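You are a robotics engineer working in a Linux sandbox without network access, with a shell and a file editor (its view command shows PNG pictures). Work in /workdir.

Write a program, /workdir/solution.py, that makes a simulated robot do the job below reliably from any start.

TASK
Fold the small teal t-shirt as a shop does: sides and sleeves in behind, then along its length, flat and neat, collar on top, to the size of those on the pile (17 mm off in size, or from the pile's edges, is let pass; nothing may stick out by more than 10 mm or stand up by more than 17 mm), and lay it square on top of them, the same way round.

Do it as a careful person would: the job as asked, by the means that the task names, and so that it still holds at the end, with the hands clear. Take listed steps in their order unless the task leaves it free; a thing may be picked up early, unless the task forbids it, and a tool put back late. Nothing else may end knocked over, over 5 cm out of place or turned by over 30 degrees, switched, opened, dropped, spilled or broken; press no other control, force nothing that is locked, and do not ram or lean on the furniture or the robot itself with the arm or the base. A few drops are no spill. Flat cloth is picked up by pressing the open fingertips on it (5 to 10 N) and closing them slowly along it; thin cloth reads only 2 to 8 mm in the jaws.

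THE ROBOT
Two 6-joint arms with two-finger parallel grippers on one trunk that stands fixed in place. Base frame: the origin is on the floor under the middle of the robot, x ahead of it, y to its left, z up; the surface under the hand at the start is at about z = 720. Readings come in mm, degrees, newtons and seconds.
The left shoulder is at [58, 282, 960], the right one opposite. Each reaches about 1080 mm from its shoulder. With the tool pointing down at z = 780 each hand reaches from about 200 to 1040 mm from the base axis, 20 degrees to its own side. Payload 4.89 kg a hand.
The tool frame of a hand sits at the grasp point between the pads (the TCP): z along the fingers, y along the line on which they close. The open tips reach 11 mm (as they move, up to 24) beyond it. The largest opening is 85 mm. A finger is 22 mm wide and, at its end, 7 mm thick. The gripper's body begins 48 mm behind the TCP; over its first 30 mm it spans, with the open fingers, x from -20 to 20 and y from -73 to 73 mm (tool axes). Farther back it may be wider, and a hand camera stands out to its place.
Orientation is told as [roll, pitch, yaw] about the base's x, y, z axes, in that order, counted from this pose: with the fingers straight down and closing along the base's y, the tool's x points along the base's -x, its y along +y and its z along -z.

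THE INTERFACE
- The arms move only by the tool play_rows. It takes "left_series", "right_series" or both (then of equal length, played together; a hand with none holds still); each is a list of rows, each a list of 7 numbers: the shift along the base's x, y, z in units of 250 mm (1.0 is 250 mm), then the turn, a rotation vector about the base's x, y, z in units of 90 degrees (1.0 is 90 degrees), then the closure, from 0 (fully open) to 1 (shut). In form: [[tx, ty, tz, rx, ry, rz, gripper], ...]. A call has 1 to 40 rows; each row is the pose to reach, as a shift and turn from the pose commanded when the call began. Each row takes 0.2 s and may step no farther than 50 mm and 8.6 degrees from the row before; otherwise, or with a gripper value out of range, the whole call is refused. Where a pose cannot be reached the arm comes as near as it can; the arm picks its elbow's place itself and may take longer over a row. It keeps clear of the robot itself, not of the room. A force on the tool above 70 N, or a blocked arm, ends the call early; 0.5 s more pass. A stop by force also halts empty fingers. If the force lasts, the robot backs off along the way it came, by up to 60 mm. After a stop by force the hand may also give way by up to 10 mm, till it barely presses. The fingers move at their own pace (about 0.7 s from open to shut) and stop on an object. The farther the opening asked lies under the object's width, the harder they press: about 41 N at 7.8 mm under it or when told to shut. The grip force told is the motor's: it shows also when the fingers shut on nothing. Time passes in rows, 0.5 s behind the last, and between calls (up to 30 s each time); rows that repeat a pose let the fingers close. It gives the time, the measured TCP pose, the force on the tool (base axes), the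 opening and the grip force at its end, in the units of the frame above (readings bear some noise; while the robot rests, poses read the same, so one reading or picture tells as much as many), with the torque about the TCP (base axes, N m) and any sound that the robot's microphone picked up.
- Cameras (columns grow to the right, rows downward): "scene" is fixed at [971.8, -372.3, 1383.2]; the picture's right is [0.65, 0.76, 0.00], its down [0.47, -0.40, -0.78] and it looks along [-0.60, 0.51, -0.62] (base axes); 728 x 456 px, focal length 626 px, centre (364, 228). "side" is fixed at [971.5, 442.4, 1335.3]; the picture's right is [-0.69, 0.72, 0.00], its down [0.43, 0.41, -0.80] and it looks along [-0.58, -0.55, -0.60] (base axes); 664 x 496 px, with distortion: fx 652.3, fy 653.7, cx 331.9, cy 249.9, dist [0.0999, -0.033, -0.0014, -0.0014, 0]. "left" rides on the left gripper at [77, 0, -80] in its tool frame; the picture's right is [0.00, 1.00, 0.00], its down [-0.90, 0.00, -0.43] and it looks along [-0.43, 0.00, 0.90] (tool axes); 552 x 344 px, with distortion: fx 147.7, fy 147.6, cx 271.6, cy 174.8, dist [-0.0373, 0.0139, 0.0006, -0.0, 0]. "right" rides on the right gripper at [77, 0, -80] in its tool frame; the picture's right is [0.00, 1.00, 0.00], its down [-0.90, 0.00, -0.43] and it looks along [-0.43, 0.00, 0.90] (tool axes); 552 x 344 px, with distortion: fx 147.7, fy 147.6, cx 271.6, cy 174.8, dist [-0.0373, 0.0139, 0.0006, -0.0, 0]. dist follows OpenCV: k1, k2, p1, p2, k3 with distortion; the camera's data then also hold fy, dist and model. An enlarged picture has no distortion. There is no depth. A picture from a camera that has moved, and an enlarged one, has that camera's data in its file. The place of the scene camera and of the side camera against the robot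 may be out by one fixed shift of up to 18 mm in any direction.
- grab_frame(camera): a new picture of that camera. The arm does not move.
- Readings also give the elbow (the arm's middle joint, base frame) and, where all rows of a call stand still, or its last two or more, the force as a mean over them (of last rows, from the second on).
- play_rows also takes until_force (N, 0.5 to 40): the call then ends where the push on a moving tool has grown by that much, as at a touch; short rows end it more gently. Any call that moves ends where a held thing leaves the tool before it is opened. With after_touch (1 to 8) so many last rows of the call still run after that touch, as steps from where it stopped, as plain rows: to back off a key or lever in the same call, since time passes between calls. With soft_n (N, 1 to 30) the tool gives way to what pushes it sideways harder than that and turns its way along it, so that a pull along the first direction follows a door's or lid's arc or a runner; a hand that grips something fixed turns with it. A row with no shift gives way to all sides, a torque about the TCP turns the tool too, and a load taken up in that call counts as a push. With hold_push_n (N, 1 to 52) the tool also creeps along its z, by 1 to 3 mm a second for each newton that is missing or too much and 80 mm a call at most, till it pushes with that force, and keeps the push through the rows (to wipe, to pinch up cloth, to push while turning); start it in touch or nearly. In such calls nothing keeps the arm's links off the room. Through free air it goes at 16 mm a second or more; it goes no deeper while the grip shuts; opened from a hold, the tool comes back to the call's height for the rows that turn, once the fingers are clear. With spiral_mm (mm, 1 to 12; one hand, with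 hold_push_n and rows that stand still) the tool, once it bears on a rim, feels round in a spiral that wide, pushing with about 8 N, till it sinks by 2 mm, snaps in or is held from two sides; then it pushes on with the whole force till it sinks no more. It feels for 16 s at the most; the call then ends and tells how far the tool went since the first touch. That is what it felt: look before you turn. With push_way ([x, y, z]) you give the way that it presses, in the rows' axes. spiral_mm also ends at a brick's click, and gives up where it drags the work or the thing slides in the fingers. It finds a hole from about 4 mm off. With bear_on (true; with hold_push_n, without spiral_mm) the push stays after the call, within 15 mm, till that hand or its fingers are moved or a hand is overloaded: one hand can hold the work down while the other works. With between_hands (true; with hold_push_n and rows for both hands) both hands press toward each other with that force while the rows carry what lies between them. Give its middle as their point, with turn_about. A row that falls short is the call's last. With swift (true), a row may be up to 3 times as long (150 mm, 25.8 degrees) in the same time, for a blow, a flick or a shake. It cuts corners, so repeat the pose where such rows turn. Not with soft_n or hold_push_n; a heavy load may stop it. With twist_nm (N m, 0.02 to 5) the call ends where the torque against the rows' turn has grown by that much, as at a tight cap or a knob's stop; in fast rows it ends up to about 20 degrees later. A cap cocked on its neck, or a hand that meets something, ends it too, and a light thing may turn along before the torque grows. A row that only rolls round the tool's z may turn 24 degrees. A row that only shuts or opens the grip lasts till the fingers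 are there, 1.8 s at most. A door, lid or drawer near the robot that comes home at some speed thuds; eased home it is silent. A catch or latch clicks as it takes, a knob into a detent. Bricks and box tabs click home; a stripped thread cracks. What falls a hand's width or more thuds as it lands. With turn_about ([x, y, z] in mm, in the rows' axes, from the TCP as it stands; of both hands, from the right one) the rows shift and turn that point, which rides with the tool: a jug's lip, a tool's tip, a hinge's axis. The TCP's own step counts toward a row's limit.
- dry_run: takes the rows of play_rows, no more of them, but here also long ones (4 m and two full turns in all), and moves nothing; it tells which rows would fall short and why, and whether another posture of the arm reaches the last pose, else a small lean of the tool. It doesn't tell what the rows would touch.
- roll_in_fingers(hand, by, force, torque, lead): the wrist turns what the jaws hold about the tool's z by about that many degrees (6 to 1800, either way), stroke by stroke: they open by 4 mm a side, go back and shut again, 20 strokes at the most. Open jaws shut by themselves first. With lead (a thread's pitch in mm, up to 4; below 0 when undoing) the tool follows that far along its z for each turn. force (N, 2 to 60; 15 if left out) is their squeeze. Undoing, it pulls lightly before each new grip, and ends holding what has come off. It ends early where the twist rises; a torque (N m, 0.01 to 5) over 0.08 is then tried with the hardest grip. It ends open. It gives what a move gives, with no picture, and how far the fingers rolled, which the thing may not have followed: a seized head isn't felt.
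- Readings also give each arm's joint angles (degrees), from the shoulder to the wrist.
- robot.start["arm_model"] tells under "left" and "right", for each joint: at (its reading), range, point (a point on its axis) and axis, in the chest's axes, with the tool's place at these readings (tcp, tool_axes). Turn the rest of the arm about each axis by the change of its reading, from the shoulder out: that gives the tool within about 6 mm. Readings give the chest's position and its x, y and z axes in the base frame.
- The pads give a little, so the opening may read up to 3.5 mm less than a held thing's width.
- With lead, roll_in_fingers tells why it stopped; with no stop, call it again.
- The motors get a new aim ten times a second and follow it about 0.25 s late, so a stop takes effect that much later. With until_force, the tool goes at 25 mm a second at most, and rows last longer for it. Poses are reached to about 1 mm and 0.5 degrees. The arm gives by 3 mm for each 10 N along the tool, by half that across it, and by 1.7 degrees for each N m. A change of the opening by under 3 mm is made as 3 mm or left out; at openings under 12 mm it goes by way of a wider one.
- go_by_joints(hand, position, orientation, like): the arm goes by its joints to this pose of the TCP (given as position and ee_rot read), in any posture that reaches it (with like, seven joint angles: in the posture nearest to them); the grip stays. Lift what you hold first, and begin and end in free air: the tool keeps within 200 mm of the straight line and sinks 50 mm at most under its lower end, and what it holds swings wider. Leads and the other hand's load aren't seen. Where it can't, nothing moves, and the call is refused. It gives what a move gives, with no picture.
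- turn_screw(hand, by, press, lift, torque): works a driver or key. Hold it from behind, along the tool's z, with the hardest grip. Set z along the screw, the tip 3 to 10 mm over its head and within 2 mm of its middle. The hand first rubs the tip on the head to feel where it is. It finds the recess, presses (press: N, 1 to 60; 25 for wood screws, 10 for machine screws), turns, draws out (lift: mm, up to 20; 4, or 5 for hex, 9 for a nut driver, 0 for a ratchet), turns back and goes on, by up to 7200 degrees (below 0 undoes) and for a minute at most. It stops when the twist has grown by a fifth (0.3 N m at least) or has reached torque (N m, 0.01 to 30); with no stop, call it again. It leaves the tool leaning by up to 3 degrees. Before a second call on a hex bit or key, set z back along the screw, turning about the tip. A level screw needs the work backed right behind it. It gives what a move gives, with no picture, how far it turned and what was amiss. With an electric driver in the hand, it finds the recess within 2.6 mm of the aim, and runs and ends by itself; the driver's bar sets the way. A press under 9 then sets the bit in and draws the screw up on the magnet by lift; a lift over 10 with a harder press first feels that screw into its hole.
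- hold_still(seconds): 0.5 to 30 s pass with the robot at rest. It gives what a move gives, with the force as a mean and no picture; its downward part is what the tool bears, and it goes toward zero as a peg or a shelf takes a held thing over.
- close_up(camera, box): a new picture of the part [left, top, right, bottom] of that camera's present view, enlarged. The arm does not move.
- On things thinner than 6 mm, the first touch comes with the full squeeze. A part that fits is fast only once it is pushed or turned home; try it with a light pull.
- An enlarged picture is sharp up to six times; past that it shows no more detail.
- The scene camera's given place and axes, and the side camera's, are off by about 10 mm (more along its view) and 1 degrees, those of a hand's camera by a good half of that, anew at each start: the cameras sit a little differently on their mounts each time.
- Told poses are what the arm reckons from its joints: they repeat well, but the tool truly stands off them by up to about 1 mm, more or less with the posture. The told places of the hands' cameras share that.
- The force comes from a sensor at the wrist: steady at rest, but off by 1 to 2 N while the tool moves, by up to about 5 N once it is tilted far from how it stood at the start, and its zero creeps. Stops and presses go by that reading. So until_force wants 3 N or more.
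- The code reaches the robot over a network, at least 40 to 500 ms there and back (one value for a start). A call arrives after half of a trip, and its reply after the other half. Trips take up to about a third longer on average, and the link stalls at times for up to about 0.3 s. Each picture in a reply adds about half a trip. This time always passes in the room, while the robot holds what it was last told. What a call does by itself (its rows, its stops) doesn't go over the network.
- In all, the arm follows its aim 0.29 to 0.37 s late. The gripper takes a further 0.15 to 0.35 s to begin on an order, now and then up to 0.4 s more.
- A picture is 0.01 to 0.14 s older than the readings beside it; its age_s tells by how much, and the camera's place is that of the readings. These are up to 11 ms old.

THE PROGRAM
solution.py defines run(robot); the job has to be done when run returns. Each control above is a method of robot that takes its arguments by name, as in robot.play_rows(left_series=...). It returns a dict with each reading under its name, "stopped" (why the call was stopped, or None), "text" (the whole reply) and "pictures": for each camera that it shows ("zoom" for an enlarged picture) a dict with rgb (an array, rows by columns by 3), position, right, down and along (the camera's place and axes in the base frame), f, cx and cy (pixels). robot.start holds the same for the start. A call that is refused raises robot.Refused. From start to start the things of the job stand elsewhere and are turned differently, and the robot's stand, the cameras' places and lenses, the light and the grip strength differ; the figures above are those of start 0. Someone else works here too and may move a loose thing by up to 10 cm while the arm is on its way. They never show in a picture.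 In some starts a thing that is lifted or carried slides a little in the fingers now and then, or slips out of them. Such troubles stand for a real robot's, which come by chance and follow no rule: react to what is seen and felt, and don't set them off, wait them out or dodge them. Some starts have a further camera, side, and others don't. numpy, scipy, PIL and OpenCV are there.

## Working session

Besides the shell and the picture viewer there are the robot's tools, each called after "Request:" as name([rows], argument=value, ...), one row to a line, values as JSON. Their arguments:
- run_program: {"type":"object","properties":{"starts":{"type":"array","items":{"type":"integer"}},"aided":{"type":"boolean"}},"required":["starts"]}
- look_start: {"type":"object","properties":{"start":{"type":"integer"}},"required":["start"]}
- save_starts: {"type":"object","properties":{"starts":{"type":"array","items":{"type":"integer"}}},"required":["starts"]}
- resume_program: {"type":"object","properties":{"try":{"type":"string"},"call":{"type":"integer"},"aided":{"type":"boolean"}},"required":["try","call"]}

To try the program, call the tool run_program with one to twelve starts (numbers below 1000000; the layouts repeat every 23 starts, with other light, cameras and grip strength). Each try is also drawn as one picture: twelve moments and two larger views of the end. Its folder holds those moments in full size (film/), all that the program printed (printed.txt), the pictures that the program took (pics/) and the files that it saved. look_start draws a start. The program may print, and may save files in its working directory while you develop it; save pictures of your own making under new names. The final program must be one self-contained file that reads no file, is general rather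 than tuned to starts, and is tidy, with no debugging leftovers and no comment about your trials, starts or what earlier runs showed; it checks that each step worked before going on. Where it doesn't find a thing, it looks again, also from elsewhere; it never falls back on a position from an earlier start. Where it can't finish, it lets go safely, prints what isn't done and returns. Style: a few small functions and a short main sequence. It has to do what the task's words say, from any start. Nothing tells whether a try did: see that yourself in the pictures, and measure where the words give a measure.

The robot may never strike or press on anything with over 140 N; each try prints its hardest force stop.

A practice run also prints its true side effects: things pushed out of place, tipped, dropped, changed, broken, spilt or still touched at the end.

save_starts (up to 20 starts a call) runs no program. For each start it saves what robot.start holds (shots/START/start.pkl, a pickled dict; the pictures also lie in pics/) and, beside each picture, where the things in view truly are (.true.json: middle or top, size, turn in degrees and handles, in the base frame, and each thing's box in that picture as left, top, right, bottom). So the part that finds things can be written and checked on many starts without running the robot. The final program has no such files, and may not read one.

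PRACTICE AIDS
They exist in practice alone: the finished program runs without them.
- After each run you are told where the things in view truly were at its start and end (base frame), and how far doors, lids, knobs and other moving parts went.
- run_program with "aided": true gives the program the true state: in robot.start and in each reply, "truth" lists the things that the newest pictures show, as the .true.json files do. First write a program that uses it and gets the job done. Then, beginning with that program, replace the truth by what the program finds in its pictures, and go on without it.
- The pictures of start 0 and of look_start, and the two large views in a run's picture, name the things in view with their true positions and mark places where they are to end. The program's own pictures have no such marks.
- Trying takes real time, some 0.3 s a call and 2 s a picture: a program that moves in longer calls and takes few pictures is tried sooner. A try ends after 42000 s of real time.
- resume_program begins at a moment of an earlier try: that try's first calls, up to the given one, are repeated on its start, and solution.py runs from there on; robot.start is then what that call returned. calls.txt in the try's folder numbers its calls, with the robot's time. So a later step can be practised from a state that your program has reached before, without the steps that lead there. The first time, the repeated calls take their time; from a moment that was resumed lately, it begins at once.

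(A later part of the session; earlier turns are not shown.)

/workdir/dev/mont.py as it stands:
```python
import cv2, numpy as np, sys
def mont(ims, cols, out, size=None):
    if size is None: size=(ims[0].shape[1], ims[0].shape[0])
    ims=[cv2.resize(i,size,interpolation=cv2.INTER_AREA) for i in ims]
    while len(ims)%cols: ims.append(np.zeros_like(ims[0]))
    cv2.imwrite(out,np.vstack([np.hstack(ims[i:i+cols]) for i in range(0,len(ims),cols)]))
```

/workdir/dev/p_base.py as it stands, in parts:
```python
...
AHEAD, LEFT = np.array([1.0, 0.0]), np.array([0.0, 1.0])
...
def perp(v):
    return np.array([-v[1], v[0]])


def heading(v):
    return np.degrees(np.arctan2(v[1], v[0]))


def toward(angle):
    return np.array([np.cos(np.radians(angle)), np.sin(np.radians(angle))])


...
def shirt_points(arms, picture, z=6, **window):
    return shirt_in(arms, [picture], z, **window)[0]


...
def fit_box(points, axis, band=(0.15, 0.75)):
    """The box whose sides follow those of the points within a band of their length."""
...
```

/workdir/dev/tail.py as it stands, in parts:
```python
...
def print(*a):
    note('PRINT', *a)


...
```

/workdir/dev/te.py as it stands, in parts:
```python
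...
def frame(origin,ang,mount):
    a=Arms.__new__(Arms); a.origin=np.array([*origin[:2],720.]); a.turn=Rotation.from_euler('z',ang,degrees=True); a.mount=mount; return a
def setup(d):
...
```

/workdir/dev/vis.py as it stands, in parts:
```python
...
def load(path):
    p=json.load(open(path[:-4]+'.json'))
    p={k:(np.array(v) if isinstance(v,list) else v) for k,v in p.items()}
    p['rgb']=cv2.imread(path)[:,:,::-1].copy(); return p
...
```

```bash
cd /workdir/dev; cp p_act.py p_act_040.py; cp p_base.py p_base_040.py; python3 te.py 040 355 378 336 337 338 340 341 342 343 344 345
```

```text
s355  L10 size 232 x 186 | near  -6 far   8 left  -6 right   4 | L [-20 -16 -14 -10  -8] R [-14 -10  -6   2   4] slid 155 mm 1 deg 
s378  L10 size 230 x 192 | near  -8 far  10 left   6 right  -2 | L [-2  2  2  6  6] R [-10 -12  -6  -2  -2] slid 158 mm 0 deg 
s336  L14 size 238 x 192 | near   2 far   6 left  -2 right   4 | L [-8 -8 -8 -4  0] R [-14  -6   0   4   6] slid 58 mm 0 deg 
s337  L15 size 235 x 189 | near   0 far   6 left -10 right  10 | L [-10 -14 -12 -12  -8] R [-14  -8  -2   6  10] slid 109 mm 1 deg 
s338  L16 size 234 x 185 | near   2 far   2 left   0 right  -4 | L [ -6 -10  -4  -2   2] R [-12 -10  -8  -4  -4] 
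s340  L18 size 225 x 185 | near  -0 far  -4 left  -4 right   0 | L [-16 -14 -12  -4  -4] R [-6 -6 -2  2  2] slid 76 mm 1 deg 
s341  L19 size 228 x 192 | near  -2 far   0 left  -0 right   4 | L [-2 -2 -2  0 -2] R [-10  -6  -2   2   6] slid 96 mm 0 deg 
s342  L20 size 241 x 194 | near   0 far  12 left  -4 right   8 | L [-10  -8  -8  -4  -2] R [-4 -4  4 10 10] slid 1 mm 0 deg 
s343  L21 size 239 x 186 | near   6 far   4 left  -2 right  -2 | L [-2 -4 -2  0  0] R [ -6 -10  -8  -2   0] slid 1 mm -0 deg 
s344  L22 size 231 x 191 | near   2 far   0 left  -0 right   2 | L [-8 -6 -4 -2  0] R [-8 -6 -4  2  2] slid 57 mm -0 deg 
s345  L0  size 228 x 193 | near  -0 far  -0 left   2 right   2 | L [ 0 -2  0  4  2] R [-6 -4 -2  0  2] slid 0 mm -0 deg 
```

View /workdir/dev/v.png

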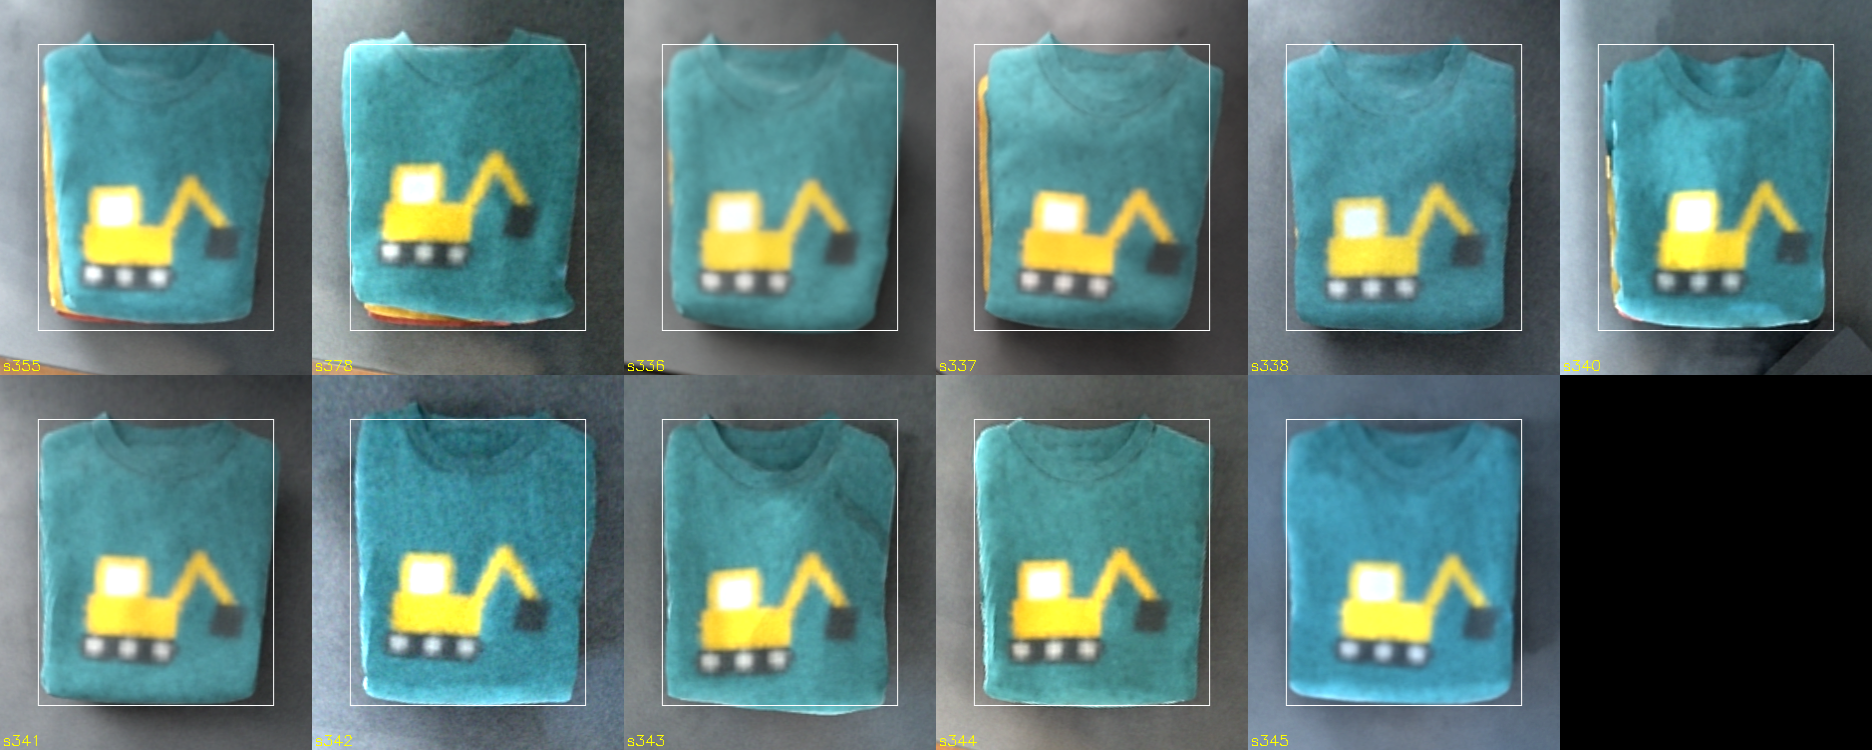

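View /workdir/runs/040_start339/film.png

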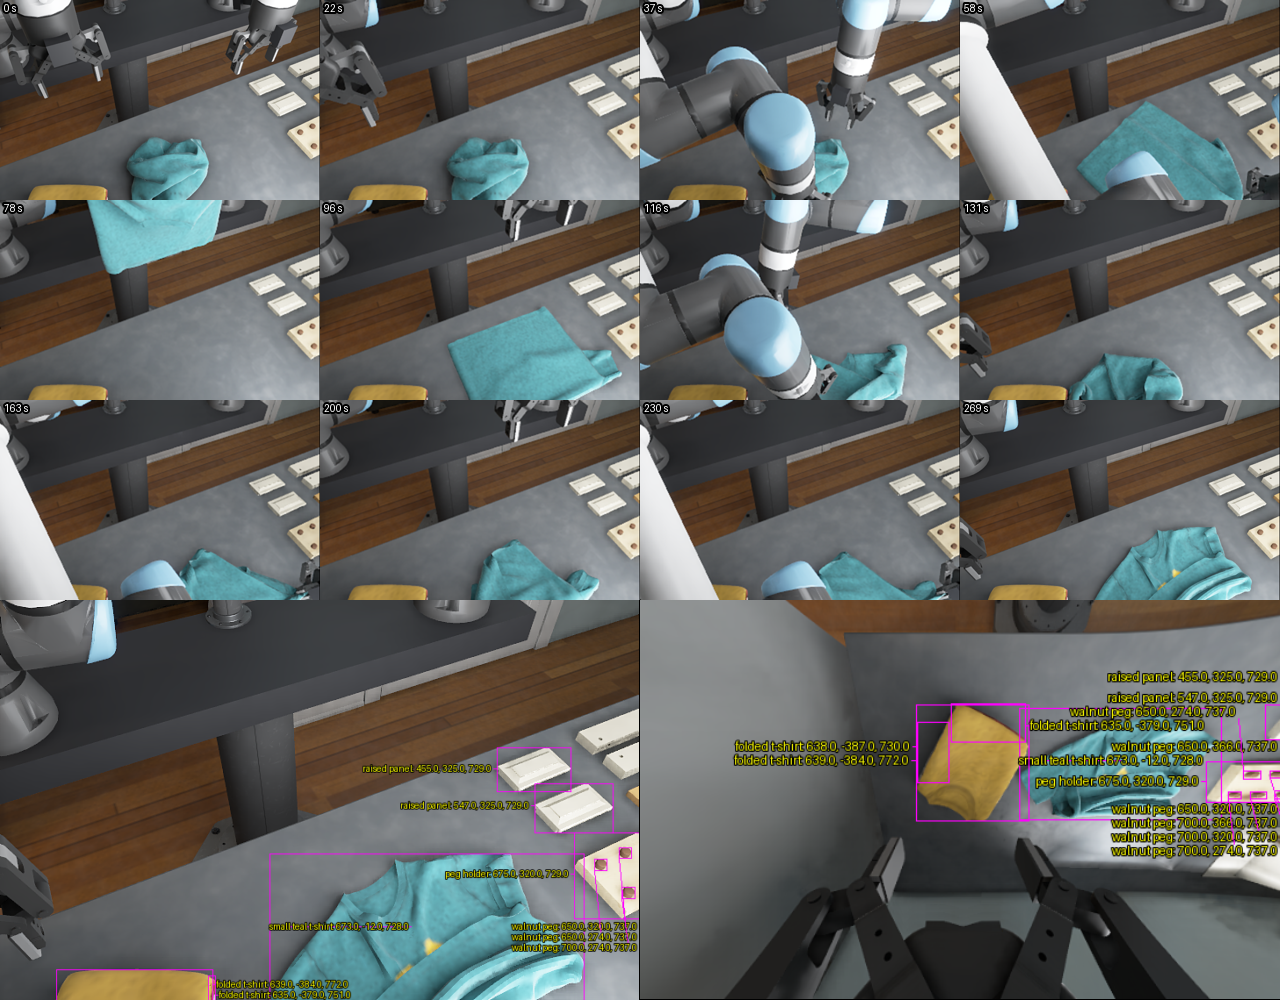

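```bash
cd /workdir/dev; python3 - <<'P'
import glob,cv2,numpy as np,json
from mont import mont
ims=[]
for s in (355,378):
    Z=sorted(glob.glob(f'../runs/040_start{s}/pics/*zoom.png'))
    for z in [Z[-9],Z[-8],Z[-5]]:
        im=cv2.imread(z); im=cv2.resize(np.clip(im*1.2,0,255).astype(np.uint8),(620,390)); cv2.putText(im,f'{s} '+z[-12:],(2,14),0,.5,(0,255,255)); ims.append(im)
mont(ims,3,'v2.png',(620,390))
P
ls ../runs/040_start378/film
```

```text
00_0s.png
01_23s.png
02_54s.png
03_75s.png
04_98s.png
05_117s.png
06_163s.png
07_193s.png
08_229s.png
09_277s.png
10_358s.png
11_410s.png
```

View /workdir/dev/v2.png

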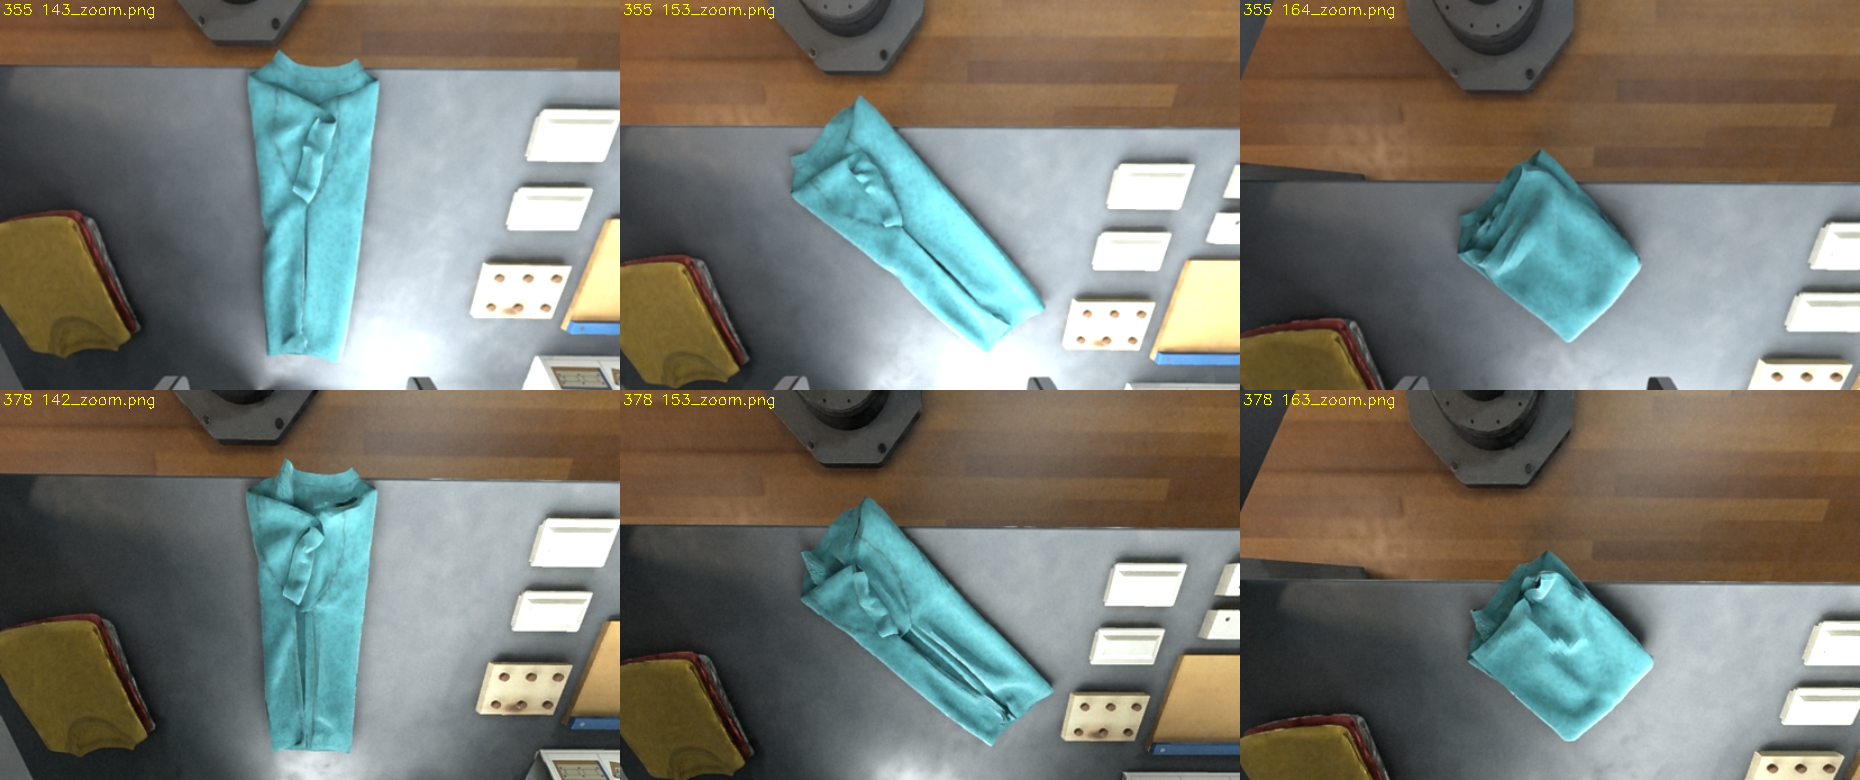

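View /workdir/runs/040_start378/film.png

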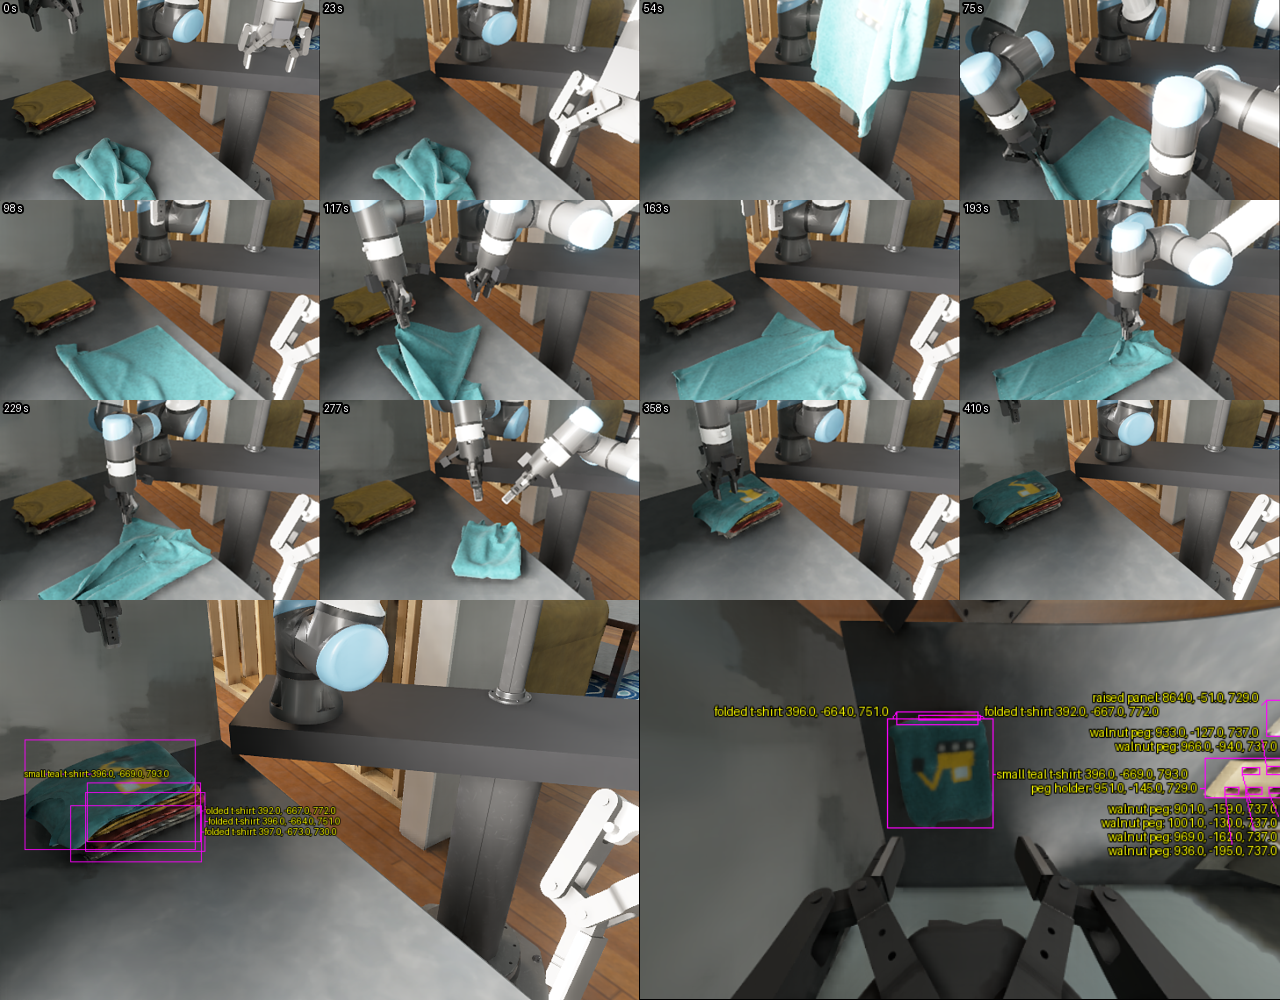

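```bash
cd /workdir/dev; cat > l10.py <<'E'
from te import *
for run,s in [('040',355),('040',378),('039',332),('040',340)]:
    d=f'../runs/{run}_start{s}'; Z,k,mount,ang=setup(d); o=f'{s} '
    kk=max(i for i,z in enumerate(Z) if 1095<load(z)['position'][2]<1150 and i>14)
    js=[i for i in range(kk) if load(Z[i])['position'][2]>1150][-2:]
    c0=load(Z[js[0]])['position'][:2]; a=frame(c0,ang,mount); ims=[]
    for j,z,ax in[(js[0],8,-AHEAD),(js[1],8,-toward(48)),(kk,14,None)]:
        p=dict(load(Z[j]),hand='right'); pts=shirt_points(a,p,z,centre=(0,0),half=(400,400))
        if ax is not None:
            b=fit_box(pts,ax,(.5,.87)); al=(pts-b.centre)@b.axis; ac=(pts-b.centre)@perp(b.axis)
            o+='| len %.0f head %.1f w %.0f ends %s '%(b.length,heading(-b.axis),b.width,[round(al[abs(ac-c)<4].max()+b.length/2) for c in(-72,-50,0,50,72)])
        else:
            al=(pts-b.centre)@b.axis; ac=(pts-b.centre)@perp(b.axis); e=np.percentile(al,1)-3,max(np.percentile(al,99.9)+2,b.length/2-2)
            o+='| packet %.0f crease %s'%(e[1]-e[0],[round(b.length/2-al[abs(ac-c)<4].min()) for c in(-66,0,66)])
    print(o)
E
python3 l10.py; sed -n '125,152p' ../runs/040_start378/calls.txt | tr '\n' ';'; echo; sed -n '125,152p' ../runs/040_start355/calls.txt | tr '\n' ';'; echo; sed -n '38,62p' ../runs/040_start339/calls.txt | tr '\n' ';'
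```

```text
355 | len 445 head 0.0 w 158 ends [428, 440, 434, 442, 430] | len 445 head 49.2 w 161 ends [415, 423, 433, 440, 429] | packet 220 crease [213, 223, 219]
378 | len 438 head 1.5 w 164 ends [418, 431, 426, 423, 418] | len 441 head 50.0 w 168 ends [413, 424, 431, 425, 420] | packet 227 crease [226, 230, 226]
332 | len 429 head -4.5 w 173 ends [415, 421, 409, 430, 422] | len 433 head 45.0 w 175 ends [412, 420, 409, 433, 426] | packet 233 crease [231, 236, 232]
340 | len 435 head -3.1 w 168 ends [421, 433, 421, 436, 423] | len 437 head 43.4 w 171 ends [419, 436, 420, 438, 422] | packet 213 crease [208, 215, 213]
125 260.8 s close_up;126 266.1 s play_rows;127 266.1 s close_up;128 266.3 s close_up;129 268.1 s play_rows;130 270.1 s play_rows;131 274.2 s play_rows;132 277.0 s play_rows;133 284.6 s play_rows;134 284.7 s close_up;135 289.0 s play_rows;136 289.1 s close_up;137 299.7 s play_rows;138 300.6 s play_rows;139 304.4 s play_rows;140 310.0 s play_rows;141 311.1 s play_rows;142 314.9 s play_rows;143 315.0 s close_up;144 321.4 s play_rows;145 323.2 s play_rows;146 325.1 s play_rows;147 328.1 s play_rows;148 335.3 s play_rows;149 337.5 s play_rows;150 338.6 s play_rows;151 344.0 s play_rows;152 349.0 s play_rows;
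125 261.6 s close_up;126 267.5 s play_rows;127 267.6 s close_up;128 267.7 s close_up;129 269.5 s play_rows;130 271.5 s play_rows;131 275.9 s play_rows;132 278.5 s play_rows;133 286.1 s play_rows;134 286.2 s close_up;135 290.5 s play_rows;136 290.5 s close_up;137 301.5 s play_rows;138 302.4 s play_rows;139 306.2 s play_rows;140 312.1 s play_rows;141 313.2 s play_rows;142 317.1 s play_rows;143 317.1 s close_up;144 322.9 s play_rows;145 324.6 s play_rows;146 326.8 s play_rows;147 329.8 s play_rows;148 337.2 s play_rows;149 339.2 s play_rows;150 340.6 s play_rows;151 346.0 s play_rows;152 351.0 s play_rows;
38 80.6 s play_rows;39 80.9 s dry_run;40 85.6 s play_rows;41 86.8 s play_rows;42 89.5 s play_rows;43 96.0 s play_rows;44 96.2 s close_up;45 100.3 s play_rows;46 100.5 s close_up;47 102.5 s play_rows;48 103.6 s play_rows;49 105.7 s play_rows;50 109.4 s play_rows;51 113.6 s play_rows;52 113.8 s close_up;53 115.6 s play_rows;54 115.8 s close_up;55 117.8 s play_rows;56 120.0 s play_rows;57 123.8 s play_rows;58 126.3 s play_rows;59 128.2 s play_rows;60 131.4 s play_rows;61 134.7 s play_rows;62 134.9 s close_up;
```

```bash
cd /workdir; cmp solution.py runs/040_start345/solution.py && echo "same as the file that was run"; wc -l solution.py; awk 'length>120' solution.py | wc -l; grep -nE "open\(|TUNE|note\(|truth|imwrite|pickle|import " solution.py; python3 - <<'P'
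import ast,re
s=open('/workdir/solution.py').read(); t=ast.parse(s)
names=[n.name for n in ast.walk(t) if isinstance(n,(ast.FunctionDef,ast.ClassDef))]+[x.id for n in t.body if isinstance(n,ast.Assign) for x in ast.walk(n.targets[0]) if isinstance(x,ast.Name)]
print('unused:',[n for n in names if len(re.findall(r'\b'+n+r'\b',s))<2])
P
```

```text
same as the file that was run
1225 solution.py
0
10:from collections import namedtuple
11:from contextlib import contextmanager, suppress
12:from functools import partial
13:from itertools import combinations, product
15:import cv2
16:import numpy as np
17:from scipy.interpolate import interp1d
18:from scipy.optimize import least_squares
19:from scipy.spatial.transform import Rotation
unused: ['run']
```

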